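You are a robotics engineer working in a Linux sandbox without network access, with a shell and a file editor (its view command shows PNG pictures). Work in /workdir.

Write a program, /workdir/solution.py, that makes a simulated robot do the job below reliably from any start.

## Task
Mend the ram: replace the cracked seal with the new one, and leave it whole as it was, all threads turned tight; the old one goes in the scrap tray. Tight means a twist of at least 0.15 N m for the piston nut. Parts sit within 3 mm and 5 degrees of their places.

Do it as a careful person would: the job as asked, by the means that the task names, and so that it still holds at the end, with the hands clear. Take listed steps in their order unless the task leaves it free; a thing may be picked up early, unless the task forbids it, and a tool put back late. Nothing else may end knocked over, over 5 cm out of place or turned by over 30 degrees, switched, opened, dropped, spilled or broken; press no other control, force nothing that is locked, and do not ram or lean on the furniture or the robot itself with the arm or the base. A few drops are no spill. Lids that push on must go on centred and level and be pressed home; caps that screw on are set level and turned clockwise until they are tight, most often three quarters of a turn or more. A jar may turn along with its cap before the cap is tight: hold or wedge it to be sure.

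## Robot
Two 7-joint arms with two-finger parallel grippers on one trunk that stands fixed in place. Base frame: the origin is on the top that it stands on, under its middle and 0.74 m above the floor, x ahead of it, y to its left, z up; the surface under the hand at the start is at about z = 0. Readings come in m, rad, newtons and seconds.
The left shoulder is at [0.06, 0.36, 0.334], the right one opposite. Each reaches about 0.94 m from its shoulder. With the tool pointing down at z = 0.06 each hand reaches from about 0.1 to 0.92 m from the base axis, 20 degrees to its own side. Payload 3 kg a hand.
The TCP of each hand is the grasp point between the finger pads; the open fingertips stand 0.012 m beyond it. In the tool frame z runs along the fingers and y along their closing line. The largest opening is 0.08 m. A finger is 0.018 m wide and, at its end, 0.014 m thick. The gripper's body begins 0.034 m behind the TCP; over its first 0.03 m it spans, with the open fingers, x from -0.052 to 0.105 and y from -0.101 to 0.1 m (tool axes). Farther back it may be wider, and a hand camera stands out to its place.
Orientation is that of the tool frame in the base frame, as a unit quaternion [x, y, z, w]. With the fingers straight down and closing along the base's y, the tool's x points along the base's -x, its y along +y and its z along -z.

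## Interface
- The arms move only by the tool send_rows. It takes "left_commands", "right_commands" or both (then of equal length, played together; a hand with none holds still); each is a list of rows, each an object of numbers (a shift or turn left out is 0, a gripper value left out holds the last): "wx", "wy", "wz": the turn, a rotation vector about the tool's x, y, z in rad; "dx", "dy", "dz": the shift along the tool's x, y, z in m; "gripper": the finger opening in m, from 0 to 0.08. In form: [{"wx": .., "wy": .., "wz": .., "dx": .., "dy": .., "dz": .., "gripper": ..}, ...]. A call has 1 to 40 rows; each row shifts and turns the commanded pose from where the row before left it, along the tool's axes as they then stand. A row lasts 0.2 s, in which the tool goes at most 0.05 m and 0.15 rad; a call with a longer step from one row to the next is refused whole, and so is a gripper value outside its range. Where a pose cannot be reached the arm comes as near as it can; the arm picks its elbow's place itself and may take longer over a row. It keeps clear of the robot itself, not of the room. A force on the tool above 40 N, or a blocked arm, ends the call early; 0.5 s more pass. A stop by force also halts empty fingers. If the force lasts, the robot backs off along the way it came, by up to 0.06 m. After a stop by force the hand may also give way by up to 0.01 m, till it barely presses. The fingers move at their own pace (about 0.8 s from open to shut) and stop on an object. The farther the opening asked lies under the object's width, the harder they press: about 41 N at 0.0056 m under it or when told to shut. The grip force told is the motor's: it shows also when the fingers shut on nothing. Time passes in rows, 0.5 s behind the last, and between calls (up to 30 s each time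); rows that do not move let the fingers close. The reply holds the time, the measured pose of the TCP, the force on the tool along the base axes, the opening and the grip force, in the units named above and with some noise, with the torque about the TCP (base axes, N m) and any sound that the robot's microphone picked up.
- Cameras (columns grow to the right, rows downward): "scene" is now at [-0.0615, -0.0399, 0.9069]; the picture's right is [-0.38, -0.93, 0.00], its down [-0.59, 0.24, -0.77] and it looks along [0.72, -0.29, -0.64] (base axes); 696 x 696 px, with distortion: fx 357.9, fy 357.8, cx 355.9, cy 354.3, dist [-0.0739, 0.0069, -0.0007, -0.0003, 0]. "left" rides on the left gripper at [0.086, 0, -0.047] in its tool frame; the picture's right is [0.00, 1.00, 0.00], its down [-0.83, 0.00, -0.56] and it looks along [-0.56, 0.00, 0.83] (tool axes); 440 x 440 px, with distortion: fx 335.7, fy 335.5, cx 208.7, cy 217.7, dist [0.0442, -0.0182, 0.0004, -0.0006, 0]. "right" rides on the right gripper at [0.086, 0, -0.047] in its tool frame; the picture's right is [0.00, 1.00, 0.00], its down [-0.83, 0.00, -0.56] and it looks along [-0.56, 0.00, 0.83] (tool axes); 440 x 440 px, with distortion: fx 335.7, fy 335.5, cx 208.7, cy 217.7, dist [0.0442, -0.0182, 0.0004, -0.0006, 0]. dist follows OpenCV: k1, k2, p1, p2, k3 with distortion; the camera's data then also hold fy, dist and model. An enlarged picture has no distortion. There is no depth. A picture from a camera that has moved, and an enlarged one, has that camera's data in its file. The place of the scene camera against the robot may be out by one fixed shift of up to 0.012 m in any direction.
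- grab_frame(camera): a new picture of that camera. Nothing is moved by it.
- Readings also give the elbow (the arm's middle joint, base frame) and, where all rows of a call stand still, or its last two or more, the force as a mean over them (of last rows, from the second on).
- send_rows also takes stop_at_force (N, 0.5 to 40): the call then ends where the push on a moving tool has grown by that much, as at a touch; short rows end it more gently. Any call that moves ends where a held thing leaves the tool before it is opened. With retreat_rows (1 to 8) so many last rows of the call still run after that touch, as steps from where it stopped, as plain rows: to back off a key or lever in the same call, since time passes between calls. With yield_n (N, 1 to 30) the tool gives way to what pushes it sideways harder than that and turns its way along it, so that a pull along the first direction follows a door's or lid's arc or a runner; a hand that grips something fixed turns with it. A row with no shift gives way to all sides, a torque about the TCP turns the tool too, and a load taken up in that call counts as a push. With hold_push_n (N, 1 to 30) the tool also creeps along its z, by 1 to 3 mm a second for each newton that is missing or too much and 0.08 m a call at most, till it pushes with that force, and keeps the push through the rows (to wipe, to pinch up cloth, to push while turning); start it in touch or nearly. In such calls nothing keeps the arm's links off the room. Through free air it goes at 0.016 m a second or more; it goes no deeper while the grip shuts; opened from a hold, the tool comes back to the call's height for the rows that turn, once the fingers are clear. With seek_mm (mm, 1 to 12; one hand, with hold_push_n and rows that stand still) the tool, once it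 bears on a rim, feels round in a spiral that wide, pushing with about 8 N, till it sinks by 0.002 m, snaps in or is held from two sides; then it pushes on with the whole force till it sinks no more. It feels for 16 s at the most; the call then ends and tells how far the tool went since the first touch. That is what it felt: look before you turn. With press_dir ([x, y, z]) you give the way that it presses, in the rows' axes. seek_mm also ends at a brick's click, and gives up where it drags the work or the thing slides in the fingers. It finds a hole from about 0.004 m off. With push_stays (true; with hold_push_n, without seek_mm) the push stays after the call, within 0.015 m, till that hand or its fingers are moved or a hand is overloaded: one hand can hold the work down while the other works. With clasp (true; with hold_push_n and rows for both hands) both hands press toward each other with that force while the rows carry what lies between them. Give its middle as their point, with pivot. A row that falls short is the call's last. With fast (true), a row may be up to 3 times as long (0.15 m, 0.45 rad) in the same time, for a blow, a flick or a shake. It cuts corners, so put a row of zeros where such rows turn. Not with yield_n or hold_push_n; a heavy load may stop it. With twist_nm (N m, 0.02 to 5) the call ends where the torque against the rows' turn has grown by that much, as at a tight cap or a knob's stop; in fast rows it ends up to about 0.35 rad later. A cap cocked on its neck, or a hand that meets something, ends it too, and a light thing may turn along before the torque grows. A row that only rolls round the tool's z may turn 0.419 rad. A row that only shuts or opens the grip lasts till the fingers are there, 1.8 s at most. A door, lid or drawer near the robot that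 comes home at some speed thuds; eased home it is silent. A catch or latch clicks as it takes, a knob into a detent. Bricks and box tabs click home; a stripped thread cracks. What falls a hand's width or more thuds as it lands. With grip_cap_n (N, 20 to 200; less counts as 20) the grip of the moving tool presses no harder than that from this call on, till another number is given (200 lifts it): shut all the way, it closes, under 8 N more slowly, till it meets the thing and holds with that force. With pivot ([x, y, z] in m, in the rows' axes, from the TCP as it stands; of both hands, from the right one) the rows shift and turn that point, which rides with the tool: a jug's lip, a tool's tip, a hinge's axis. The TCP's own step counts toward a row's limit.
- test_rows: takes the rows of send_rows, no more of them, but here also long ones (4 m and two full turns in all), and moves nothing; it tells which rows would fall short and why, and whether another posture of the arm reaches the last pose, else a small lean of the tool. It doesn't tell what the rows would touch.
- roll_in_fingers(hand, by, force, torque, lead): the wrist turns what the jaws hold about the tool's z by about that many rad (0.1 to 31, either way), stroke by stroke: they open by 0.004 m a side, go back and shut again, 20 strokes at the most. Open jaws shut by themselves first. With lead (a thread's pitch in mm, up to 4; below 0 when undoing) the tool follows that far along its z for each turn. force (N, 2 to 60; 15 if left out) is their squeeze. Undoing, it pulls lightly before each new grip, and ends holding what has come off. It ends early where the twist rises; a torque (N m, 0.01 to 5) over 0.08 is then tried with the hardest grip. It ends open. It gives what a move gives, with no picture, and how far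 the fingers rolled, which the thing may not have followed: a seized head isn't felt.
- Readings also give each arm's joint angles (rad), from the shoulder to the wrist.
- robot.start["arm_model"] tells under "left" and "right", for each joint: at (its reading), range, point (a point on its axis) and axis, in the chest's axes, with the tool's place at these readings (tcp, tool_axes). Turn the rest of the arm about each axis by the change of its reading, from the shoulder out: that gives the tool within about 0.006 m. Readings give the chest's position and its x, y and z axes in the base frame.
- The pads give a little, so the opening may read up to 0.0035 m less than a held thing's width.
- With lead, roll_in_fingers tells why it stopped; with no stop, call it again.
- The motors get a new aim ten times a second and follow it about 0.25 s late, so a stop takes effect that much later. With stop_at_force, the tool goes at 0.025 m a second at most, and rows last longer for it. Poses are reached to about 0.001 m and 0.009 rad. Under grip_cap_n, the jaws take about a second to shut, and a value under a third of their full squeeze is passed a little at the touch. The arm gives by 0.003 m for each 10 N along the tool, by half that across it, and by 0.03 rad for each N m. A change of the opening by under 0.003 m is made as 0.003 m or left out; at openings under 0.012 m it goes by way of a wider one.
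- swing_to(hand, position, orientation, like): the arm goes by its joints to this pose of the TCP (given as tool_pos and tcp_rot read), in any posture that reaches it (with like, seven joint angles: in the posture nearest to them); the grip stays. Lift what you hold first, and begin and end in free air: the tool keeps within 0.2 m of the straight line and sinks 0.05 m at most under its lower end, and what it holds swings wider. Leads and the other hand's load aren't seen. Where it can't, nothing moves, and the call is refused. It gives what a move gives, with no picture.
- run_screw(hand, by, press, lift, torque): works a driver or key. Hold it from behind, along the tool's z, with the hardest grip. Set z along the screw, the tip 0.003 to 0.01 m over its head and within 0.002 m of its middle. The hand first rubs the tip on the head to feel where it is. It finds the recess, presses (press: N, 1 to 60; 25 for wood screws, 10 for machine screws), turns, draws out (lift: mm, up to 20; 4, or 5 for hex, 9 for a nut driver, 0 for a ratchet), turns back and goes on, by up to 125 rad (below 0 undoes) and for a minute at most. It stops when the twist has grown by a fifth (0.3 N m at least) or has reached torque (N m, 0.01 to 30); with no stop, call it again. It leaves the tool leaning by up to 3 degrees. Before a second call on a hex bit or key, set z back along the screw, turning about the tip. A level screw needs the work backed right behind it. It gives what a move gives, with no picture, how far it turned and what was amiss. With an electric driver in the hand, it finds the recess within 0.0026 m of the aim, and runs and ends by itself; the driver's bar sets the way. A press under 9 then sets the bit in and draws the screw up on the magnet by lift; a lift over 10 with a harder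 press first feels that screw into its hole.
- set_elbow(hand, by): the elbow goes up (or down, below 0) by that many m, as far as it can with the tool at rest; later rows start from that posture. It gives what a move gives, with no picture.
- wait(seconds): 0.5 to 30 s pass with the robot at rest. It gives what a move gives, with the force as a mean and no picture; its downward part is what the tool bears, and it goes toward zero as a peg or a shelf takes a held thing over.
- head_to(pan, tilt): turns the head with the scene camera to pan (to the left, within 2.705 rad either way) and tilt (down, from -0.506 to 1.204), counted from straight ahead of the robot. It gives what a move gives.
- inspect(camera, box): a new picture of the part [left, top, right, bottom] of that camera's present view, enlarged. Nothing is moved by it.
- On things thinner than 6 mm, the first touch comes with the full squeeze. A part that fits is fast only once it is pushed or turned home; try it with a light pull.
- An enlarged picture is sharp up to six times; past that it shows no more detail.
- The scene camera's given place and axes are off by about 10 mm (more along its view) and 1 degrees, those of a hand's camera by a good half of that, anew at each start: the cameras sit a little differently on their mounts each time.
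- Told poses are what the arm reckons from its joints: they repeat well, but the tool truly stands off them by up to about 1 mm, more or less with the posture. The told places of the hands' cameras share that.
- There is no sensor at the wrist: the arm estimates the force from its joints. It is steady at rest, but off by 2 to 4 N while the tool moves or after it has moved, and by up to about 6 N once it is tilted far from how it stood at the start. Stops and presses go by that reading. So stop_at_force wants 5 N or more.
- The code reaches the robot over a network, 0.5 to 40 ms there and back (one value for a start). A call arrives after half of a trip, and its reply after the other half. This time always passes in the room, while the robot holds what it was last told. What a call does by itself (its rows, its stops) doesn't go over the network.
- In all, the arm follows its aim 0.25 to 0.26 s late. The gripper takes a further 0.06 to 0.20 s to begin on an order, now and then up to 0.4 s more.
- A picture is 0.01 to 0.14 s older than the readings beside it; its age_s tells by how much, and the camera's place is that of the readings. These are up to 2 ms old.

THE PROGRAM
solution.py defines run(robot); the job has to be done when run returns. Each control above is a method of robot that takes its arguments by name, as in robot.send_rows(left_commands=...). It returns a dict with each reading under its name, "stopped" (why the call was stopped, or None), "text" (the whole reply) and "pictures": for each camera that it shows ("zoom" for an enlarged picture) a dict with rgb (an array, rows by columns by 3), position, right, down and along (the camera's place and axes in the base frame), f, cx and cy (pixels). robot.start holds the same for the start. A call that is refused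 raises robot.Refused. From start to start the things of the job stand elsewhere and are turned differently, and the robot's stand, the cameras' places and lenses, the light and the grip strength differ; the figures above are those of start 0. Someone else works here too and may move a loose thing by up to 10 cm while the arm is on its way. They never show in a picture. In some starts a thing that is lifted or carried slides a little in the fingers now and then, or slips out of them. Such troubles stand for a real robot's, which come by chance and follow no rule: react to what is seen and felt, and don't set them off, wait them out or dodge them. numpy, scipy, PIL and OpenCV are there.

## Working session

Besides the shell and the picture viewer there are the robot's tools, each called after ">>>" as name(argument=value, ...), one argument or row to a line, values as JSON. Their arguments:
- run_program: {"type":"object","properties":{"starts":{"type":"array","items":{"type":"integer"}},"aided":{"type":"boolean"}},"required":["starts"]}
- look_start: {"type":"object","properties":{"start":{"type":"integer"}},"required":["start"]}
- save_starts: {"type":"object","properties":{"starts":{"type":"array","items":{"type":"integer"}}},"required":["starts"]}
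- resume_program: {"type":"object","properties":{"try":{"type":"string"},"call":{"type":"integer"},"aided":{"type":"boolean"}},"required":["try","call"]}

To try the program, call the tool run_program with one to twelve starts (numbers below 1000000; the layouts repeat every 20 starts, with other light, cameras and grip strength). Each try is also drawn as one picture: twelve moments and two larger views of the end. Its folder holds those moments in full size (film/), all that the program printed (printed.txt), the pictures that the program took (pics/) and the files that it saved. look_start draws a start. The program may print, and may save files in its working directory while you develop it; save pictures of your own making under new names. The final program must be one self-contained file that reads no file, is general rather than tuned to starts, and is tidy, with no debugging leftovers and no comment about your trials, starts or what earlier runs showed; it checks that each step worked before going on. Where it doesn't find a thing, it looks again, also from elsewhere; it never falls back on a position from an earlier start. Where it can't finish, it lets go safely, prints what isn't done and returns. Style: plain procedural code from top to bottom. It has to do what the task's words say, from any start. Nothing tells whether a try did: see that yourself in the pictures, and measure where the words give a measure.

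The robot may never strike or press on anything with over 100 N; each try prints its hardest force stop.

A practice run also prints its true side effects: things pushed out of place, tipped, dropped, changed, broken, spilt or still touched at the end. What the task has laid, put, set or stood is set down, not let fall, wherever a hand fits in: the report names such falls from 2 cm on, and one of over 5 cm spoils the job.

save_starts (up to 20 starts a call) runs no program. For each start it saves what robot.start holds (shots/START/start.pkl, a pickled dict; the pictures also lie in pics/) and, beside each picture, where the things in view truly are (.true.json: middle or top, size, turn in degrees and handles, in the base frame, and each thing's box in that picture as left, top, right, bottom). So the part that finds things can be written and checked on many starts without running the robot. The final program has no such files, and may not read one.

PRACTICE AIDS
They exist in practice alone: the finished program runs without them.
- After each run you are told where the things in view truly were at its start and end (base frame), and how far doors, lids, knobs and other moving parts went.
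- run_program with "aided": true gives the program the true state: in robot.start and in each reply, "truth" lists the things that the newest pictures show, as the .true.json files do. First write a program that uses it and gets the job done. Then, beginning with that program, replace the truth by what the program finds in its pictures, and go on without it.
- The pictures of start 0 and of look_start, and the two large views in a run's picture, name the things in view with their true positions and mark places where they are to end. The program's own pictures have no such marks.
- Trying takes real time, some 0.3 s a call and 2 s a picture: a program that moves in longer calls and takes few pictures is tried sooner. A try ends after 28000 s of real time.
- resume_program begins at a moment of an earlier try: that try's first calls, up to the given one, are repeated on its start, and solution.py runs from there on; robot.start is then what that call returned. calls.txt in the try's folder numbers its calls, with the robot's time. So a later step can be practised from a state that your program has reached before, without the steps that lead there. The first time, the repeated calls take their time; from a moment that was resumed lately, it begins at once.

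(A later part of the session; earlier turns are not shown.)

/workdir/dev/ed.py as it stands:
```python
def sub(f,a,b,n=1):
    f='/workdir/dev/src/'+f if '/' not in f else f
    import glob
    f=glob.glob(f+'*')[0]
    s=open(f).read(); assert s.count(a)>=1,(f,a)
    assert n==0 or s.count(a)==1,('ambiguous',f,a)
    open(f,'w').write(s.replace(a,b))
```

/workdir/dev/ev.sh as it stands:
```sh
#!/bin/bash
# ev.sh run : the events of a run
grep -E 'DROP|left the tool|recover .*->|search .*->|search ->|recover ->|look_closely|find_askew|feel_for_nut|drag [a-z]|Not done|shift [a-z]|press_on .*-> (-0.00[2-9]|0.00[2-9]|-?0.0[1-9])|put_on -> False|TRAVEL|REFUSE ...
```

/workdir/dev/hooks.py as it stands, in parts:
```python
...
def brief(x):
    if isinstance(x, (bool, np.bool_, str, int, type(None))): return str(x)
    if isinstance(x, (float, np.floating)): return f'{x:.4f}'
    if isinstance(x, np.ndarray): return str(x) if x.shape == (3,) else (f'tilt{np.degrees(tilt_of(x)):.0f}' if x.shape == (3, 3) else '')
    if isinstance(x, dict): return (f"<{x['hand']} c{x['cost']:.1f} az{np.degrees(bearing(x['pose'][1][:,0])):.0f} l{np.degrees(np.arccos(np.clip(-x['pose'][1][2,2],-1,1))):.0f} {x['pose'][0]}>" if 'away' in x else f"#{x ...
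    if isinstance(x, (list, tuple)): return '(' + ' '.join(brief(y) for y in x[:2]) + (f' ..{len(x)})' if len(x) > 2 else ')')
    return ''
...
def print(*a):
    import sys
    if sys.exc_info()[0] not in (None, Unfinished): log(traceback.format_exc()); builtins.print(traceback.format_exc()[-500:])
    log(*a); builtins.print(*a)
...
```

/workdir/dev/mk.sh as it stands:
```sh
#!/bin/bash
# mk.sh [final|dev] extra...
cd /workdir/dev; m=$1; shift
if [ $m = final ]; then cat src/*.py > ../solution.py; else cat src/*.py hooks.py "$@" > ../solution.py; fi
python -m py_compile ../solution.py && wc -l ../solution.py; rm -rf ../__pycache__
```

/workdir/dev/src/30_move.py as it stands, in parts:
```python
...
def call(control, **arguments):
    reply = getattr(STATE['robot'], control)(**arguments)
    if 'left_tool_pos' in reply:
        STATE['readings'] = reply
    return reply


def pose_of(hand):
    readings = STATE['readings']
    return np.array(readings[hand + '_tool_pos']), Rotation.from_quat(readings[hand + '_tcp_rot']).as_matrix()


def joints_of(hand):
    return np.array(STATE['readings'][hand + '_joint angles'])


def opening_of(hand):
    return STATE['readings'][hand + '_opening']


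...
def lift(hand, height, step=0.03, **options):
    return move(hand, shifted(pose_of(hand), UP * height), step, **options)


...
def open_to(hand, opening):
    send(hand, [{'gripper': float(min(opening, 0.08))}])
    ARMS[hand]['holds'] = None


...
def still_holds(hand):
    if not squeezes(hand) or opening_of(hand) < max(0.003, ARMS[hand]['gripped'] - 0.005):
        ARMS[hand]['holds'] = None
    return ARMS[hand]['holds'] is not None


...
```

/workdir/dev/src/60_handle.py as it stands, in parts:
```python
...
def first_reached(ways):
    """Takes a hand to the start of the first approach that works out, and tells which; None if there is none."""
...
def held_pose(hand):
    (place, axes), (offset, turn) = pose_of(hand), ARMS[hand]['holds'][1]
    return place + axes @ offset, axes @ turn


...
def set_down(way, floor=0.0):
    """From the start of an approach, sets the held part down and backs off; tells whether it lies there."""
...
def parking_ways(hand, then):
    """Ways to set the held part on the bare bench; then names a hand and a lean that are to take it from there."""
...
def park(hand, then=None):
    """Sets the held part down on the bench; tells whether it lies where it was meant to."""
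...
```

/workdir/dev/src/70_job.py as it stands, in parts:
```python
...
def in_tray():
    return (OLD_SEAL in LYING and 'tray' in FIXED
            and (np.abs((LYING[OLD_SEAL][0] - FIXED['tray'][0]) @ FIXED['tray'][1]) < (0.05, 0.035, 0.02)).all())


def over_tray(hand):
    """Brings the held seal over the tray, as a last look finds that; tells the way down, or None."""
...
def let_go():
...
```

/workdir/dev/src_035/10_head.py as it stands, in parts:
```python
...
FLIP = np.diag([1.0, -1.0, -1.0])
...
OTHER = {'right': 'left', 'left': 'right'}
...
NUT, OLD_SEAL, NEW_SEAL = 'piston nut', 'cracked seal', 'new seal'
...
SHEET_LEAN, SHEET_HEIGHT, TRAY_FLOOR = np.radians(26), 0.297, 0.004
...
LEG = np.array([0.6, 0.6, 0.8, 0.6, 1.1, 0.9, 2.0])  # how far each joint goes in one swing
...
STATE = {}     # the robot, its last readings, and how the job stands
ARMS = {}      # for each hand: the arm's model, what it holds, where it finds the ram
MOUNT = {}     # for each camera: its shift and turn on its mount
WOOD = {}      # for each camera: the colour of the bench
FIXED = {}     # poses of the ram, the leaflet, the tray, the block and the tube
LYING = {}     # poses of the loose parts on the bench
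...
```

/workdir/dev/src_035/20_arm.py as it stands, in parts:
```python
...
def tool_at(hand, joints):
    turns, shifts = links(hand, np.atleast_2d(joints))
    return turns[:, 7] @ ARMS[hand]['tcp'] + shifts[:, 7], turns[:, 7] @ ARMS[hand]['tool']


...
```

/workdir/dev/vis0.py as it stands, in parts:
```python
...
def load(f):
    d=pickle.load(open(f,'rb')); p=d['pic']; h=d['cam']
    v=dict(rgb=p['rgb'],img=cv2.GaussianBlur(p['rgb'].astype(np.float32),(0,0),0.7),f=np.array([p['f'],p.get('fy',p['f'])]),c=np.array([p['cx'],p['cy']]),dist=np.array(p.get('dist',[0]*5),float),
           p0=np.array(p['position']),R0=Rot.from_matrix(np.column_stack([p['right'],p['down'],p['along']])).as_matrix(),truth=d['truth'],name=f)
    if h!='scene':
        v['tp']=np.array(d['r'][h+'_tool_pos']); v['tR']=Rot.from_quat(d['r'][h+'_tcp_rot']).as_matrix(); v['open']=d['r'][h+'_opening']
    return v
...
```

```bash
cd /workdir; cp -r dev/src dev/src_049; cat > /tmp/p.py <<'E'
import sys; sys.path.insert(0, '/workdir/dev')
from ed import sub
sub('30', '''def swing_through(hand, stations):
    """Goes by the joints through some postures, in legs so short that the arm takes them straight."""
    for end in stations:
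        start = joints_of(hand)
        for joints in np.linspace(start, end, int(np.max(np.abs(end - start) / LEG)) + 2)[1:]:
            place, axes = (value[0] for value in tool_at(hand, joints))
            try:
                if call('swing_to', hand=hand, position=place.tolist(), like=joints.tolist(),
                        orientation=Rotation.from_matrix(axes).as_quat().tolist())['stopped']:
                    return False
            except STATE['robot'].Refused:
                return False
    return bool(stations)
''', '''def swing_straight(hand, end, splits=1):
    """Goes by the joints to a posture, in legs so short that the arm takes them straight; in shorter ones where it refuses."""
    start = joints_of(hand)
    for joints in np.linspace(start, end, splits * int(np.max(np.abs(end - start) / LEG) + 1) + 1)[1:]:
        place, axes = (value[0] for value in tool_at(hand, joints))
        try:
            if call('swing_to', hand=hand, position=place.tolist(), like=joints.tolist(),
                    orientation=Rotation.from_matrix(axes).as_quat().tolist())['stopped']:
                return False
        except STATE['robot'].Refused:
            if splits > 1 or not swing_straight(hand, joints, 6):
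                return False
    return True


def swing_through(hand, stations):
    return bool(stations) and all(swing_straight(hand, end) for end in stations)
''')
E
python /tmp/p.py; dev/ev.sh 049_start600000; echo; dev/ev.sh 049_start600004; tail -5 runs/049_start600013/log.txt | cut -c1-200
```

```text
[109.2] look_closely new seal [0.52 -0.182 0.005 ] -> (0.949 ([0.519 -0.182 0.005 ] tilt0)) TRUE [0.52, -0.183, 0.005] y-76.0 t0
[320.3] DROP piston nut at [0.574 0.031 0.121] TRUE [0.574, 0.034, 0.007] y4.0 t0
[341.9] look_closely piston nut [0.571 0.029 0.007 ] -> (0.897 ([0.574 0.035 0.007 ] tilt0)) TRUE [0.574, 0.034, 0.007] y4.0 t0
[341.9] recover -> None TRUE [0.574, 0.034, 0.007] y4.0 t0
[341.9] shift piston nut @105
[483.1] DROP over rod piston plate [-0.003 -0.001 0. ] TRUE [-0.086, 0.817, -0.593] y-57.0 t90
[501.5] press_on left piston plate -> -0.005 TRUE [-1.927, 3.465, -0.715] y-55.0 t90
[521.3] look_closely piston plate [0.872 -0.044 0.007] -> (0.000 None) TRUE [-1.927, 3.465, -0.715] y-55.0 t90
[528.4] look_closely piston plate [0.905 -0.132 0.007] -> (0.000 None) TRUE [-1.927, 3.465, -0.715] y-55.0 t90
[538.2] look_closely piston plate [0.640 -0.061 0.007 ] -> (0.647 ([0.592 -0.060 0.033] tilt61)) TRUE [-1.927, 3.465, -0.715] y-55.0 t90
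[550.1] look_closely piston plate [0.687 -0.077 0.007 ] -> (0.000 None) TRUE [-1.927, 3.465, -0.715] y-55.0 t90
[572.6] look_closely piston plate [0.544 -0.064 0. ] -> (0.583 ([0.564 -0.031 0.024] tilt90)) TRUE [-1.927, 3.465, -0.715] y-55.0 t90
[617.7] look_closely piston plate [0.279 -0.005 0.024] -> (0.678 ([0.276 -0.003 0.024] tilt90)) TRUE [-1.927, 3.465, -0.715] y-55.0 t90
[654.9] look_closely piston plate [0.654 -0.179 0.024] -> (0.000 None) TRUE [-1.927, 3.465, -0.715] y-55.0 t90
[684.4] look_closely piston plate [0.372 0.207 0.024] -> (0.591 ([0.363 0.222 0.026] tilt79)) TRUE [-1.927, 3.465, -0.715] y-55.0 t90
[734.3] look_closely piston plate [0.760 -0.017 0.024] -> (0.000 None) TRUE [-1.927, 3.465, -0.715] y-55.0 t90
[751.4] look_closely piston plate [0.356 0.206 0.024] -> (0.744 ([0.368 0.175 0.024] tilt78)) TRUE [-1.927, 3.465, -0.715] y-55.0 t90
[897.1] look_closely piston plate [0.031 0.262 0.025] -> (0.816 ([0.009 0.268 0.024] tilt81)) TRUE [-1.927, 3.465, -0.715] y-55.0 t90
[897.1] recover -> None TRUE [-1.927, 3.465, -0.715] y-55.0 t90
[1132.9] DROP over rod backing ring [-0.004 -0.002 0. ] TRUE [0.543, -0.064, 0.105] y-31.0 t30
[1135.2] put_on -> False TRUE [0.543, -0.064, 0.105] y-31.0 t30
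[1156.5] find_askew backing ring -> ([0.543 -0.062 0.104] tilt29) TRUE [0.543, -0.064, 0.105] y-31.0 t30
[1156.5] recover -> None TRUE [0.543, -0.064, 0.105] y-31.0 t30
[1156.5] shift backing ring (left 0.837) @575
[1281.0] shift piston plate (left 0.837) @657
[1281.0] drag piston plate @657
[1281.0] Not done: the piston plate lies where no hand gets at it. Not on the rod: thick washer, cushion sleeve, buffer ring, piston plate, piston nut

[105.3] look_closely new seal [0.054 -0.137 0.017] -> (0.901 ([0.055 -0.138 0.017] tilt28)) TRUE [0.054, -0.139, 0.016] y-122.0 t27
[105.3] shift new seal (left 0.837) @76
[343.4] DROP over rod piston nut [-0.001 0.002 0. ] TRUE [0.058, -0.034, 0.011] y-145.0 t103
[358.6] feel_for_nut <left c0.1 az45 l0 [0.277 -0.218 0.165]> ([0.277 -0.218 0. ] tilt0) -> False
[378.2] look_closely piston nut [0.052 -0.038 0.007 ] -> (0.896 ([0.060 -0.034 0.021] tilt103)) TRUE [0.058, -0.034, 0.011] y-145.0 t103
[378.2] recover -> None TRUE [0.058, -0.034, 0.011] y-145.0 t103
[415.3] #181 NATURAL
[430.6] recover -> None TRUE [0.276, -0.219, 0.136] y-41.0 t0
[477.9] DROP buffer ring at [0.45 -0.422 0.198] TRUE [0.45, -0.421, 0.005] y33.0 t0
[499.1] look_closely buffer ring [0.447 -0.419 0.007 ] -> (0.938 ([0.450 -0.421 0.004] tilt0)) TRUE [0.45, -0.421, 0.005] y33.0 t0
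[499.1] recover -> None TRUE [0.45, -0.421, 0.005] y33.0 t0
[559.1] DROP over rod guide ring [0.004 -0.004 0. ] TRUE [0.276, -0.219, 0.102] y-53.0 t0
[572.7] find_askew guide ring -> None TRUE [0.276, -0.219, 0.102] y-53.0 t0
[592.1] recover -> None TRUE [0.276, -0.22, 0.102] y-53.0 t0
[645.9] #329 NATURAL
[657.7] find_askew backing ring -> None TRUE [0.273, 0.288, 0.003] y-121.0 t0
[677.5] press_on left backing ring -> -0.005 TRUE [0.273, 0.288, 0.003] y-121.0 t0
[704.7] look_closely backing ring [0.272 0.284 0.007 ] -> (0.839 ([0.273 0.287 0.003] tilt0)) TRUE [0.273, 0.288, 0.003] y-121.0 t0
[704.7] recover -> None TRUE [0.273, 0.288, 0.003] y-121.0 t0
[822.1] DROP over tray
[844.8] look_closely cracked seal [0.4 -0.539 0.007 ] -> (0.909 ([0.395 -0.537 0.009] tilt2)) TRUE [0.395, -0.537, 0.009] y22.0 t0
[844.8] recover -> None TRUE [0.395, -0.537, 0.009] y22.0 t0
[947.4] #525 NATURAL
[974.6] look_closely backing ring [0.277 0.283 0.007 ] -> (0.849 ([0.278 0.285 0.003] tilt0)) TRUE [0.277, 0.286, 0.003] y-128.0 t0
[974.6] recover -> None TRUE [0.277, 0.286, 0.003] y-128.0 t0
[974.6] pick -> None TRUE [0.277, 0.286, 0.003] y-128.0 t0
[1012.3] DROP over rod backing ring [0.004 0.003 0. ] TRUE [0.283, -0.215, 0.105] y-109.0 t29
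[1014.5] put_on -> False TRUE [0.283, -0.215, 0.105] y-109.0 t29
[1024.1] find_askew backing ring -> ([0.284 -0.214 0.105] tilt28) TRUE [0.283, -0.215, 0.105] y-109.0 t29
[1024.1] recover -> None TRUE [0.283, -0.215, 0.105] y-109.0 t29
[1024.1] shift backing ring (left 0.837) @584
[1064.6] REFUSED swing_to it found no way there; nothing moved
[1292.0] DROP over rod thick washer [-0.000 0.000 0. ] TRUE [0.276, -0.219, 0.148] y-60.0 t0
[1294.1] put_on -> False TRUE [0.276, -0.219, 0.148] y-60.0 t0
[1307.6] recover -> None TRUE [0.276, -0.219, 0.148] y-60.0 t0
[1307.6] shift piston nut (left 0.000) @787
[1307.6] drag piston nut @787
[1307.6] Not done: the piston nut lies where no hand gets at it. Not on the rod: piston nut. The cracked seal is in the scrap tray.
[1494.1]  find_lying (#93 #94) cracked seal [ 0.7652 -0.0387  0.009 ] -> (0.9128 ([ 0.7644 -0.0384  0.0094] tilt1)) TRUE [0.764, -0.039, 0.009] y64.0 t180  
[1494.1] look_closely cracked seal [ 0.7652 -0.0387  0.009 ] -> (0.9128 ([ 0.7644 -0.0384  0.0094] tilt1)) TRUE [0.764, -0.039, 0.009] y64.0 t180  17s
[1494.1] The ram is whole again, with the new seal; the cracked one lies in the scrap tray.
[1503.0] swing right ([ 0.1153 -0.8479  0.4067] tilt174)  -> True  p[ 0.1149 -0.8477  0.4068] op0.08 F[-0.6, -0.3, 1.1] 3s
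[1504.2] END 1919s real 769 calls 94 pictures 111s cpu 277 MB
```

```bash
cd /workdir; cat dev/src/50_find.py
```

```text
# ---------------------------------------------------------------- finding the ram and what stands round it

def ram_outline():
    edges = [oblong(0.075, 0.055, 0.012, 10), rim(0.0049, ROD_TOP, 16)]
    edges += [rim(0.0083, 0.0144, 12, bolt) for bolt in BOLTS]
    edges += [oblong(0.04, 0.0116, 0.038, 5, (0, side)) for side in (-0.0144, 0.0144)]
    edges += [rim(PARTS[name]['outer'], PARTS[name]['seat'] + PARTS[name]['height'], 24)
              for name in ('thick washer', 'buffer ring', 'piston plate') if name in STATE['on rod']]
    return np.concatenate(edges)


def patch(xs, ys, z=0.0):
    return np.array([(x, y, z) for x in xs for y in ys])


def looks_of(name):
    """A thing's outline, its patches of colour (with the share that has to show), and the turn
    after which it looks the same."""
    if name == 'ram':
        return ram_outline(), [('blue', patch((-0.052, -0.025, 0, 0.025, 0.052), (-0.042, 0.042), 0.012), 0.45)], np.pi
    if name == 'tray':
        walls = np.concatenate([oblong(0.066, 0.051, height, 5)[:, 0] for height in (0.002, 0.031)])
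        return oblong(0.0695, 0.0545, 0.032, 12), [('red', walls, 0.45)], np.pi
    if name == 'block':
        outline = [oblong(0.04, 0.04, 0.01, 8), rim(0.015, 0.016, 16), oblong(0.0254, 0.005, 0.01, 6, (0, -0.034))]
        return np.concatenate(outline), [('steel', patch((-0.02, -0.01, 0, 0.01, 0.02), (-0.034,), 0.01), 0.15),
                                         ('wood', patch((-0.02, 0, 0.02), (-0.06, -0.015, 0.01, 0.03), 0.01), 0.55)], 2 * np.pi
    if name == 'leaflet':
        upright = np.zeros(3), turned((np.pi / 2 - SHEET_LEAN, 0, 0))
        outline = [oblong(0.21, SHEET_HEIGHT / 2, 0, 25, (0, SHEET_HEIGHT / 2)), oblong(0.047, 0.036, 0, 5, (0.141, 0.049))]
        across = np.linspace(-0.18, 0.18, 7)
        return placed(np.concatenate(outline), upright), [
            ('wood', patch(across, (-0.02,)), 0.45), ('steel', patch(across, (0.02, 0.1, 0.2, 0.27)) @ upright[1].T, 0.6),
            ('dark', patch((0.108, 0.14, 0.172), (0.025, 0.073)) @ upright[1].T, 0.6)], 2 * np.pi
    return oblong(0.115, 0.03, 0.05, 8), [('orange', patch(np.linspace(-0.09, 0.09, 7), (0,), 0.06), 0.25)], np.pi


def sight(view, name, pose, reach, turn):
    """Finds a thing near a pose; tells how well it matches and its pose."""
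    ram = name == 'ram'
    choices = [(grid_round(pose[0] + UP * rise, reach, 0.002), turned(UP * yaw) @ pose[1])
               for rise in ((-0.01, 0, 0.01) if ram else (0,)) for yaw in np.linspace(-turn, turn, 2 * int(turn / 0.04) + 1)]
    return match([view], looks_of(name), lambda pose: solids_of(name, pose) + stack_solids(pose) * ram, choices, 0.003,
                 (0.01, 0.01, 0.01 * ram, 0.02 * ram, 0.02 * ram, 0.1), bench_solids((name, 'mast') + ('stack',) * ram))


def bench_spots(view, step):
    spots = grid_round(np.array([0.3, 0, 0]), 0.95, step)
    return spots[in_frame(view, project(view, spots)) & (np.linalg.norm(spots, axis=1) < 1.25)]


def spot(view, name):
    """Finds a thing anywhere in reach in a picture from the head, or None."""
    outline, patches, period = looks_of(name)
    spots, choices = bench_spots(view, 0.008), []
    for colour, _, _ in patches[:2]:
        spots = spots[colour_shares(view, colour, grid_round(UP * 0.02, 0.048, 0.012), spots) > 0.005]
    if name in ('block', 'tube'):
        away = np.linalg.norm(spots - FIXED['ram'][0], axis=1)
        spots = spots[away < 0.5 if name == 'block' else away > 0.25]
    spots = spots[in_sight(eye_of(view)[0], spots + UP * 0.02, bench_solids((name, 'stack', 'mast'))) | (name == 'tube')]
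    for axes in turned(UP * np.arange(0, period, 0.07)[:, None]):
        choices.append((spots[(spots - FIXED['ram'][0]) @ axes[:, 1] > 0] if name == 'leaflet' else spots, axes))
    best = 0.55, None
    for pose in best_poses([view], outline, patches, choices, 0.008, 4, 0.03):
        if name == 'tube':
            return pose
        best = best_of([best, sight(view if name == 'leaflet' else close_up(pose[0] + UP * 0.04, 0.15, view), name, pose, 0.02, 0.12)])
        if best[0] > 0.82 and name != 'leaflet':
            break
    return best[1]


def calibrate(views, ram, known):
    """Finds how a camera sits on its mount from its views of the ram, which stands level on the bench.

    known is how far the given pose of the ram may be off. Tells the ram's pose, or None.
    """
    camera, middle = views[0]['camera'], UP * 0.1
    ram = ram[0] * (1, 1, 0), turned(UP * bearing(ram[1][:, 0]))
    sightings = [(view, *sight(view, 'ram', ram, 0.04, 0.05)) for view in views]
    spread = np.array([0.005, 0.005, 0.008, 0.008, 0.008, 0.008, known, known, 0.0004, 5 * known])
    effects, misses = [np.diag(1 / spread)], [np.r_[-MOUNT[camera], np.zeros(4)] / spread]
    for view, quality, pose in sightings:
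        if quality > 0.65:
            eye, axes = eye_of(view)
            seen = pose[0] + pose[1] @ middle
            effect = np.zeros((6, 10))
            effect[:3, :3] = effect[3:, 3:6] = axes
            effect[:3, 3:6], effect[:3, 6:9], effect[5, 9] = np.cross(axes.T, seen - eye).T, -LEVEL, -1
            noise = np.array([0.0005, 0.0005, 0.0004, 0.002, 0.002, 0.001])
            effects.append(effect / noise[:, None])
            misses.append(np.r_[ram[0] + middle - seen, turn_of(ram[1] @ pose[1].T)] / noise)
    if len(effects) - 1 < min(3, len(views)):
        return None
    change = np.linalg.lstsq(np.vstack(effects), np.concatenate(misses), rcond=None)[0]
    MOUNT[camera] = MOUNT[camera] + change[:6]
    return ram[0] + change[6:9] * (1, 1, 0), turned(UP * change[9]) @ ram[1]


# ---------------------------------------------------------------- finding the parts

def lie_of(axes):
    return 'upright' if axes[2, 2] > 0.15 else 'upside down' if axes[2, 2] < -0.4 else 'on its side'


def side_outline(name, eye):
    """What an eye sees of a part on its side. Of the nut only the upper flat and the flange's edge
    are bright; the rest mirrors the bench."""
    top, outer, bore = PARTS[name]['height'] / 2, PARTS[name]['outer'], PARTS[name]['bore']
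    edges = [rim(bore, np.copysign(top, eye[2]), 16)] * bool(abs(unit(eye)[2]) > 0.3)
    if name == NUT:
        flat = polygon([(-NUT_FLATS / 2, y, z) for y, z in ((0.0056, top), (-0.0056, top), (-0.0056, -0.005), (0.0056, -0.005))], 7)
        return np.concatenate(edges + [flat[:14], flat[21:], rim(outer, -top, 72)[29:44], rim(outer, 0.0016 - top, 72)[31:42]])
    edges += [rim(outer, height, 36)[np.arange(-6, 7)] for height in (top, -top)]
    edges += [[((0, side, height), UP) for side in (outer, -outer) for height in np.linspace(-0.7, 0.7, int(1000 * top)) * top]]
    return placed(np.concatenate(edges), (np.zeros(3), turned(UP * bearing(eye))))


def part_looks(name, lie='upright'):
    part = PARTS[name]
    top, outer, bore = part['height'] / 2, part['outer'], part['bore']
    if lie == 'on its side':
        arc = -width_of(name) / 2 * heading(np.linspace(-1, 1, 5) * (0.3 if name == NUT else 1))
        return (lambda eye: side_outline(name, eye),
                [(part['colour'], np.concatenate([arc + UP * z * top for z in (-0.5, 0, 0.5)]), 0.3)])
    if name != NUT:
        edges = [rim(radius, height, count) for radius, count in ((outer, 40), (bore, 24)) for height in (top - 0.0005, 0.0005 - top)]
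    elif lie == 'upright':
        edges = [hexagon(top, 5), rim(bore, top, 16), rim(outer, 0.0012 - top, 24), rim(bore, -top, 16)]
    else:
        edges = [hexagon(top, 2), rim(outer, 0.0002 - top, 32), rim(bore, -top, 16)]
    return np.concatenate(edges), [(part['colour'], rim((width_of(name) / 2 + bore) / 2, top, 16)[:, 0], 0.3)]


def match_part(views, name, choices, slack, spread, solids):
    """Finds a part among some choices of pose. That a flat ring stands on its edge takes more to believe."""
    results = []
    for lie in sorted({lie_of(axes) for _, axes in choices}):
        rolls = lie == 'on its side'
        yaws = circle_of(24)[:4 if name == NUT and not rolls else 1]
        alike = [(places, axes @ turned(UP * yaw)) for places, axes in choices if lie_of(axes) == lie for yaw in yaws]
        free = (*spread[:2], min(spread[2], 0.002), 0.02, 0.02, 0.2) if rolls else (*spread, 0.2 * (name == NUT))
        quality, pose = match(views, part_looks(name, lie), lambda pose: part_solids(name, pose), alike, slack, free, solids)
        results.append((quality - 0.12 * (rolls and PARTS[name]['height'] < PARTS[name]['outer']), pose))
    return best_of(results)


def depth_of(name, axes):
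    """How far a part reaches below its middle."""
    half, outer, sine = PARTS[name]['height'] / 2, PARTS[name]['outer'], np.sin(tilt_of(axes))
    return max(outer * sine + half * axes[2, 2], width_of(name) / 2 * sine - half * axes[2, 2])


def leanings(tilts, count):
    return [facing(heading(azimuth) * np.sin(tilt) + UP * np.cos(tilt)) for tilt in np.radians(tilts) for azimuth in circle_of(count)]


def find_flat(views, name, middle, reach, face=LEVEL):
    """Finds a part that lies level at a known height."""
    choices = [(grid_round(middle, reach, 0.001), face)]
    return match_part(views, name, choices, 0.0015, (0.003, 0.003, 0.0003, 0, 0), bench_solids((name, 'mast')))


def lies_of(name, raised):
    """How a part may lie, on the bench or on top of something: pairs of its middle's height and its axes."""
    flat, leaning = [LEVEL], leanings((12, 23, 35, 55), 12) + leanings((75,), 24) * (PARTS[name]['height'] < PARTS[name]['outer'])
    if name == NUT:
        flat, leaning = flat + [FLIP], leanings((15, 32, 148, 165), 8)
    rolling = [turned(UP * azimuth) @ turned((0, np.radians(103 if name == NUT else 90), 0)) for azimuth in circle_of(36)]
    lies = [*itertools.product((0.018, 0.031, 0.038) if raised else (0, 0.005, 0.011), flat),
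            *itertools.product((0.011 * raised,), leaning + rolling)]
    return [(round(floor + depth_of(name, axes), 4), axes) for floor, axes in lies]


def find_lying(views, name, middle, reach):
    """Finds a part round a place, however it lies."""
    step, half = max(0.0015, 1.2 / pixels_per_metre(views[0], middle), reach / 70), PARTS[name]['height'] / 2
    spots, solids = grid_round(middle * (1, 1, 0), reach, step), bench_solids((name, 'mast'))
    spots = spots[colour_shares(views[0], PARTS[name]['colour'],
                                grid_round(UP * 2 * half, PARTS[name]['outer'] + 0.01, 0.004), spots) > 0.02]
    spots = spots[room_for(spots[:, None], 0.0, feet()) > -0.003]
    core = -ROOMY if goes_on_hub(name) else half - 0.006
    best = 0.0, None
    for raised in (False, True)[:2 if reach < 0.1 else 1]:
        if best[0] < 0.88:
            lies = lies_of(name, raised)
            free = {height: spots[room_for(spots[:, None] + UP * height, core, solids) > 0] for height in dict(lies)}
            quality, pose = match_part(views, name, [(free[height] + UP * height, axes) for height, axes in lies],
                                       1.5 * step, (0.005, 0.005, 0.004, 0.2, 0.2), solids)
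            best = best_of([best, (quality - 0.04 * raised, pose)])
    quality, pose = best
    if pose is not None:
        eye = eye_of(views[0])[0]
        place = eye + (pose[0] - eye) * (half - eye[2]) / (pose[0][2] - eye[2])
        level = best_of([find_flat(views, name, place, 0.006, face) for face in (LEVEL, FLIP)[:2 if name == NUT else 1]])
        if level[0] > quality - 0.06:
            return level
    return quality, pose


def find_held(view, name, expected):
    """Finds a part between the fingers: where it was gripped, else slid along them, else turned about their closing line."""
    frame, results = pose_of(view['camera'])[1], []
    for reach, angles, doubt in ((0.002, (0,), 0.0), (0.009, (0,), 0.07),
                                 (0.009, (-0.5, -0.37, -0.24, -0.12, 0.12, 0.24, 0.37, 0.5), 0.14)):
        places = expected[0] + grid_round(np.zeros(3), reach, 0.001)[:, (0, 2, 1)] @ frame.T
        choices = [(places, turned(frame[:, 1] * angle) @ expected[1]) for angle in angles]
        quality, pose = match([view], part_looks(name), lambda pose: part_solids(name, pose), choices, 0.001,
                              (0.0015, 0.001, 0.0015, 0.005, 0.06 if any(angles) else 0.01, 0), stack_solids(FIXED['ram']), frame)
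        results.append((quality - doubt, pose))
    return best_of(results)


def find_nut(view, ram):
    """The nut's pose on its thread, or None."""
    seat = seated(NUT, ram)[0]
    places = np.concatenate([grid_round(seat + UP * rise, 0.002, 0.001) for rise in np.arange(0, 0.017, 0.002)])
    quality, pose = match_part([view], NUT, [(places, LEVEL)], 0.0015, (0.001, 0.001, 0.002, 0.03, 0.03),
                               [round_solid(ram, 0.03, ROD_TOP, 0.006, 0)])
    return pose if quality > 0.8 else None


def find_rod(view, screens=()):
    """The ram's pose as one near view from a hand has it."""
    ram = ARMS[view['camera']]['ram']
    pose, found, _ = fit([view], ram_outline(), lambda pose: solids_of('ram', pose) + stack_solids(pose), ram,
                         (0.0015, 0.0015, 0, 0, 0, 0.005), 0.003, screens)
    return pose if found > 0.5 and np.linalg.norm(pose[0] - ram[0]) < 0.004 else ram


def find_hub(view, name, screens):
    """The same from the hub of the piston body, down to the seat of a ring."""
    ram = find_rod(view, screens)
    outline = np.concatenate([rim(HUB_RADIUS, HUB_TOP, 32), rim(PARTS[name]['bore'], PARTS[name]['seat'], 32)])
    pose, found, seen = fit([view], outline, stack_solids, ram, (0.001, 0.001, 0, 0, 0, 0), 0.002, screens)
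    return pose if found > 0.6 and seen > 0.15 else ram


def viewpoints(hand, place, distances, leans, outline=None):
    """Poses from which the hand's camera looks at a place, as (cost, pose, joints), easiest first."""
    azimuths = circle_of(24)
    axes = np.concatenate([pointing(azimuths, lean) for lean in np.radians(leans) for _ in distances])
    away = np.tile(np.repeat(distances, len(azimuths)), len(leans))[:, None]
    eyes = place - away * (axes @ (-0.6, 0, 0.8))
    places, solids = eyes - axes @ (0.086, 0, -0.047), bench_solids()
    joints, cost = postures(hand, places, axes, 0.08, solids)
    if outline is not None:
        for k in np.flatnonzero(np.isfinite(cost)):
            cost[k] += 8 * (1 - in_sight(eyes[k], outline, solids).mean())
    return [(cost[k], (places[k], axes[k]), joints[k]) for k in np.argsort(cost) if np.isfinite(cost[k])]


def look_round(hand, choices, count, unlike):
    """Pictures from some of the viewpoints; unlike(pose, pose) tells how much a second one adds."""
    rest(OTHER[hand])
    views, taken, choices = [], [], list(choices)
    for _ in range(count + 4):
        if len(views) == count or not choices:
            break
        worth = [min([unlike(pose, other) for other in taken], default=0.0) - cost
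                 - 0.1 * np.abs(joints - joints_of(hand)).max() for cost, pose, joints in choices]
        _, pose, joints = choices.pop(int(np.argmax(worth)))
        if travel(hand, pose, joints):
            call('wait', seconds=0.5)
            views.append(picture(hand))
            taken.append(pose)
    return views


# ---------------------------------------------------------------- looking over the bench

def overview(pan=-0.3):
    for hand in OTHER:
        rest(hand)
    call('head_to', pan=pan, tilt=1.05)
    return picture('scene')


def find_ram():
    for pan in (-0.3, 0.2, -0.8):
        view = overview(pan)
        learn_wood(view, np.array([0.35, -0.1, 0]))
        ram = spot(view, 'ram')
        ram = ram and calibrate([close_up(ram[0], 0.3, view)], ram, 0.03)
        if ram:
            return ram
    raise Unfinished('the ram is not to be seen')


def map_bench():
    """Finds what stands round the ram, and where the bench is bare."""
    for pan in (-0.3, 0.2, -0.8):
        view = overview(pan)
        if pan == -0.3:
            spots = bench_spots(view, 0.025)
            STATE['bare'] = spots[colour_shares(view, 'wood', grid_round(np.zeros(3), 0.04, 0.008), spots) > 0.9]
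        for name in ('leaflet', 'tray', 'block', 'tube'):
            pose = spot(view, name) if pan == -0.3 or name not in FIXED else None
            if pose is not None:
                FIXED[name] = pose
        if all(name in FIXED for name in ('leaflet', 'tray')):
            return


def calibrate_hand(hand):
    ram = FIXED['ram']
    choices = viewpoints(hand, ram[0] + UP * 0.08, (0.25,), (48, 10))
    views = []
    for count in (4, 3):
        views += look_round(hand, choices[len(views):], count, lambda one, other: 1.5 * np.linalg.norm(turn_of(one[1].T @ other[1])))
        if views:
            learn_wood(views[0], ram[0])
            ARMS[hand]['ram'] = calibrate(views, ram, 0.03)
        if ARMS[hand]['ram']:
            return
    raise Unfinished(f"the {hand} hand's camera does not find the ram")


def survey():
    FIXED['ram'] = find_ram()
    map_bench()
    for hand in OTHER:
        calibrate_hand(hand)
        FIXED['ram'] = ARMS[hand]['ram']
    calibrate([close_up(FIXED['ram'][0], 0.3, overview())], FIXED['ram'], 0.0003)
    map_bench()
    search(NEW_SEAL, FIXED['ram'][0])


def views_of(place, distances, count):
    """Pictures of a place from different sides, by the hand that gets there best."""
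    outline = place + 0.025 * heading(circle_of(12)) + UP * 0.005
    choices = {hand: viewpoints(hand, place, distances, (48, 30, 10), outline) for hand in OTHER}
    for hand in sorted(OTHER, key=lambda hand: choices[hand][0][0] if choices[hand] else np.inf):
        views = look_round(hand, choices[hand], count,
                           lambda one, other: 4 * min(0.7, np.linalg.norm((one[1] - other[1]) @ (-0.6, 0, 0.8))))
        if len(views) == count:
            break
    return views


def resting_arms():
    return feet() + [round_solid((ball, LEVEL), -radius, radius, radius, 0)
                     for hand in OTHER for ball, radius in zip(balls_at(hand, REST)[0], BALL_RADIUS)]


def look_closely(name, place):
    """Finds a part at about a place, from two sides; tells how well it matches and its pose."""
    views = views_of(place, (0.18, 0.26), 2)
    return find_lying(views, name, place, 0.05) if views else (0.0, None)


def find_askew(name):
    """The pose of a wide ring that hangs askew on the hub, or None."""
    views = views_of(FIXED['ram'][0] + UP * HUB_TOP, (0.18, 0.26), 2)
    if not views:
        return None
    ram = ARMS[views[0]['camera']]['ram']
    choices = [(seated(name, ram)[0] + UP * np.arange(0, 0.026, 0.002)[:, None], LEVEL)]
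    for axes in leanings((12, 22, 30, 38), 16):
        low_side = ram[0] + 0.006 * heading(bearing(axes[:, 2]))
        choices.append((np.concatenate([grid_round(low_side + UP * height, 0.0045, 0.0015)
                                        for height in (0.104, 0.106, 0.108)]), axes))
    quality, pose = match_part(views, name, choices, 0.002, (0.002, 0.002, 0.0015, 0.08, 0.08), stack_solids(ram))
    return pose if quality > 0.58 and (off_rod(pose[0]) > 0.003 or tilt_of(pose[1]) > 0.15) else None


def off_rod(place):
    return np.linalg.norm((place - FIXED['ram'][0])[:2])


def nearest_first(spots, place):
    return spots[np.argsort(np.linalg.norm(spots - place, axis=1))]


def on_bench(spots):
    return spots[np.linalg.norm(spots[:, None] - STATE['bare'], axis=2).min(1) < 0.15]


def changes(view, near):
    """Places where the head's view of the bench has changed since the work began and no known part lies;
    the nearest first, but those behind the rod last."""
    change = np.linalg.norm(cv2.GaussianBlur(view['colours'] - STATE.setdefault('first view', view['colours']), (0, 0), 1.5), axis=2)
    spots, eye = bench_spots(view, 0.011) + UP * 0.007, eye_of(view)[0]
    strength = sample(change, project(view, spots)[None])[0]
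    spots = on_bench(spots[np.argsort(-strength)[:(strength > 0.12).sum()]])
    spots = spots[in_sight(eye, spots, resting_arms())]
    for name, pose in LYING.items():
        spots = spots[np.linalg.norm(spots - pose[0], axis=1) > PARTS[name]['outer'] + 0.022]
    places, column = [], round_solid(FIXED['ram'], 0.07, ROD_TOP + 0.015, 0.04, 0)
    for free in (True, False):
        group, found = spots[in_sight(eye, spots, [column]) == free], []
        while len(group) and len(found) < 6:
            apart = np.linalg.norm(group - group[0], axis=1)
            found.append(group[apart < 0.05].mean(0))
            group = group[apart > 0.06]
        places += sorted(found, key=lambda place: np.linalg.norm(place - near))
    return places


def sightings(name, near):
    """Places where a part may lie, from a place outward: as the head sees the bright new seal, then as the hands see things."""
    if name == NEW_SEAL:
        view, found = overview(), []
        for tile in nearest_first(on_bench(grid_round(near, 0.8, 0.26)), near):
            if not any(quality > 0.88 for quality, _ in found):
                found.append(find_lying([close_up(tile, 0.22, view)], name, tile, 0.2))
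        yield from [pose[0] for quality, pose in sorted(found, key=lambda sighting: -sighting[0])[:3] if quality > 0.55]
    yield near
    for tile in nearest_first(on_bench(grid_round(near, 1.1, 0.22)), near):
        views = views_of(tile, (0.35,), 1) if tile[0] > -0.05 else []
        quality, pose = find_lying(views, name, tile, 0.2) if views else (0.0, None)
        if quality > 0.65:
            yield pose[0]


def search(name, near):
    """Looks for a part all over the bench and notes how it lies; a lesser match will do where something has turned up."""
    LYING.pop(name, None)
    near = near * (1, 1, 0)
    for places, enough in ((changes(overview(), near), 0.65), (sightings(name, near), 0.72)):
        best = 0.0, None
        for place in places:
            best = best_of([best, look_closely(name, place)])
            if best[0] > 0.77:
                break
        if best[0] > enough:
            LYING[name] = best[1]
            return
    raise Unfinished(f'the {name} is not to be found')
```

```bash
cd /workdir; cat > /tmp/p.py <<'E'
import sys; sys.path.insert(0, '/workdir/dev')
from ed import sub
sub('70', '''def let_go():
    for hand in sorted(OTHER, key=still_holds):
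        try:
            if still_holds(hand):
                park(hand)
            open_to(hand, 0.08)
''', '''def let_go():
    """Sets down what the hands still hold, on a free place or else right below them, and takes them clear."""
    for hand in sorted(OTHER, key=still_holds):
        try:
            way = first_reached(parking_ways(hand, None)) if still_holds(hand) else None
            if way:
                set_down(way)
            elif still_holds(hand):
                lift(hand, -held_pose(hand)[0][2], 0.005, stop_at_force=8)
            open_to(hand, 0.08)
''')
E
python /tmp/p.py; cat > dev/x_tmp.py <<'E'
def run(robot):
    d = pickle.load(open('/workdir/runs/049_start600002/s054_pick.pkl', 'rb'))
    STATE.update(d['STATE']); STATE.update({'robot': robot, 'readings': robot.start, 'random': np.random.default_rng(0)})
    ARMS.update(d['ARMS']); FIXED.update(d['FIXED']); LYING.update(d['LYING']); MOUNT.update(d['MOUNT']); WOOD.update(d['WOOD'])
    del LYING[OLD_SEAL]
    h = 'left'; p, a = pose_of(h)
    ARMS[h].update(holds=(OLD_SEAL, (np.array([0, 0, 0.009]), FLIP)), gripped=opening_of(h))
    way = over_tray(h); builtins.print(brief(way))
    builtins.print(set_down(way, TRAY_FLOOR), in_tray())
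    let_go()
E
dev/mk.sh dev x_tmp.py
```

```text
2348 ../solution.py
```

>>> resume_program(
  try="049_start600002",
  call=358,
  aided=true,
)

```text
start 600002: the program ran to its end; ended at 789 s after 32 calls; force stops 0; side effects: none; picture: runs/052_start600002/film.png
truly, at the start (base frame, m): piston body middle [0.29, 0.0, 0.083], turned -90.0 degrees; guide ring middle [0.29, 0.0, 0.072], turned -90.0 degrees; new seal middle [0.294, 0.126, 0.005], turned 64.0 degrees; backing ring middle [0.29, 0.0, 0.095], turned -90.0 degrees; guide ring middle [0.29, 0.0, 0.102], turned -90.0 degrees; piston plate middle [0.29, 0.0, 0.112], turned -90.0 degrees; buffer ring middle [0.29, 0.0, 0.121], turned -90.0 degrees; cushion sleeve middle [0.29, 0.0, 0.135], turned -90.0 degrees; thick washer middle [0.29, 0.0, 0.148], turned -90.0 degrees; piston nut middle [0.29, 0.0, 0.157], turned -90.0 degrees; cracked seal middle [0.29, 0.0, 0.087], turned -90.0 degrees; ram scrap top [0.282, -0.245, 0.004], turned -78.0 degrees; ram tube middle [0.66, -0.44, 0.049], turned 0.0 degrees; leaflet middle [0.615, 0.119, 0.133], turned -88.0 degrees
truly, at the end (base frame, m): piston body middle [0.29, 0.0, 0.083], turned -91.0 degrees; guide ring middle [0.29, 0.0, 0.072], turned -91.0 degrees; backing ring middle [0.289, 0.0, 0.079], turned -91.0 degrees; new seal middle [0.294, 0.126, 0.005], turned 64.0 degrees; backing ring middle [0.124, -0.124, 0.003], turned -33.0 degrees; guide ring middle [0.423, 0.05, 0.004], turned -149.0 degrees; piston plate middle [0.175, 0.175, 0.005], turned -30.0 degrees; buffer ring middle [0.424, -0.126, 0.005], turned -148.0 degrees; cushion sleeve middle [0.125, -0.05, 0.01], turned -45.0 degrees; thick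 washer middle [0.45, -0.049, 0.003], turned -77.0 degrees; piston nut middle [0.374, -0.151, 0.007], turned -121.0 degrees; cracked seal middle [0.279, -0.244, 0.009], turned 173.0 degrees; ram scrap top [0.282, -0.245, 0.004], turned -78.0 degrees; piston middle [0.21, -1.04, 0.036], turned -90.0 degrees; piston middle [0.21, -1.08, 0.036], turned -90.0 degrees; piston middle [0.25, -1.06, 0.036], turned -90.0 degrees
<left c0.8 az-18 l0 [ 0.2797 -0.2438  0.018 ]>
True True
```

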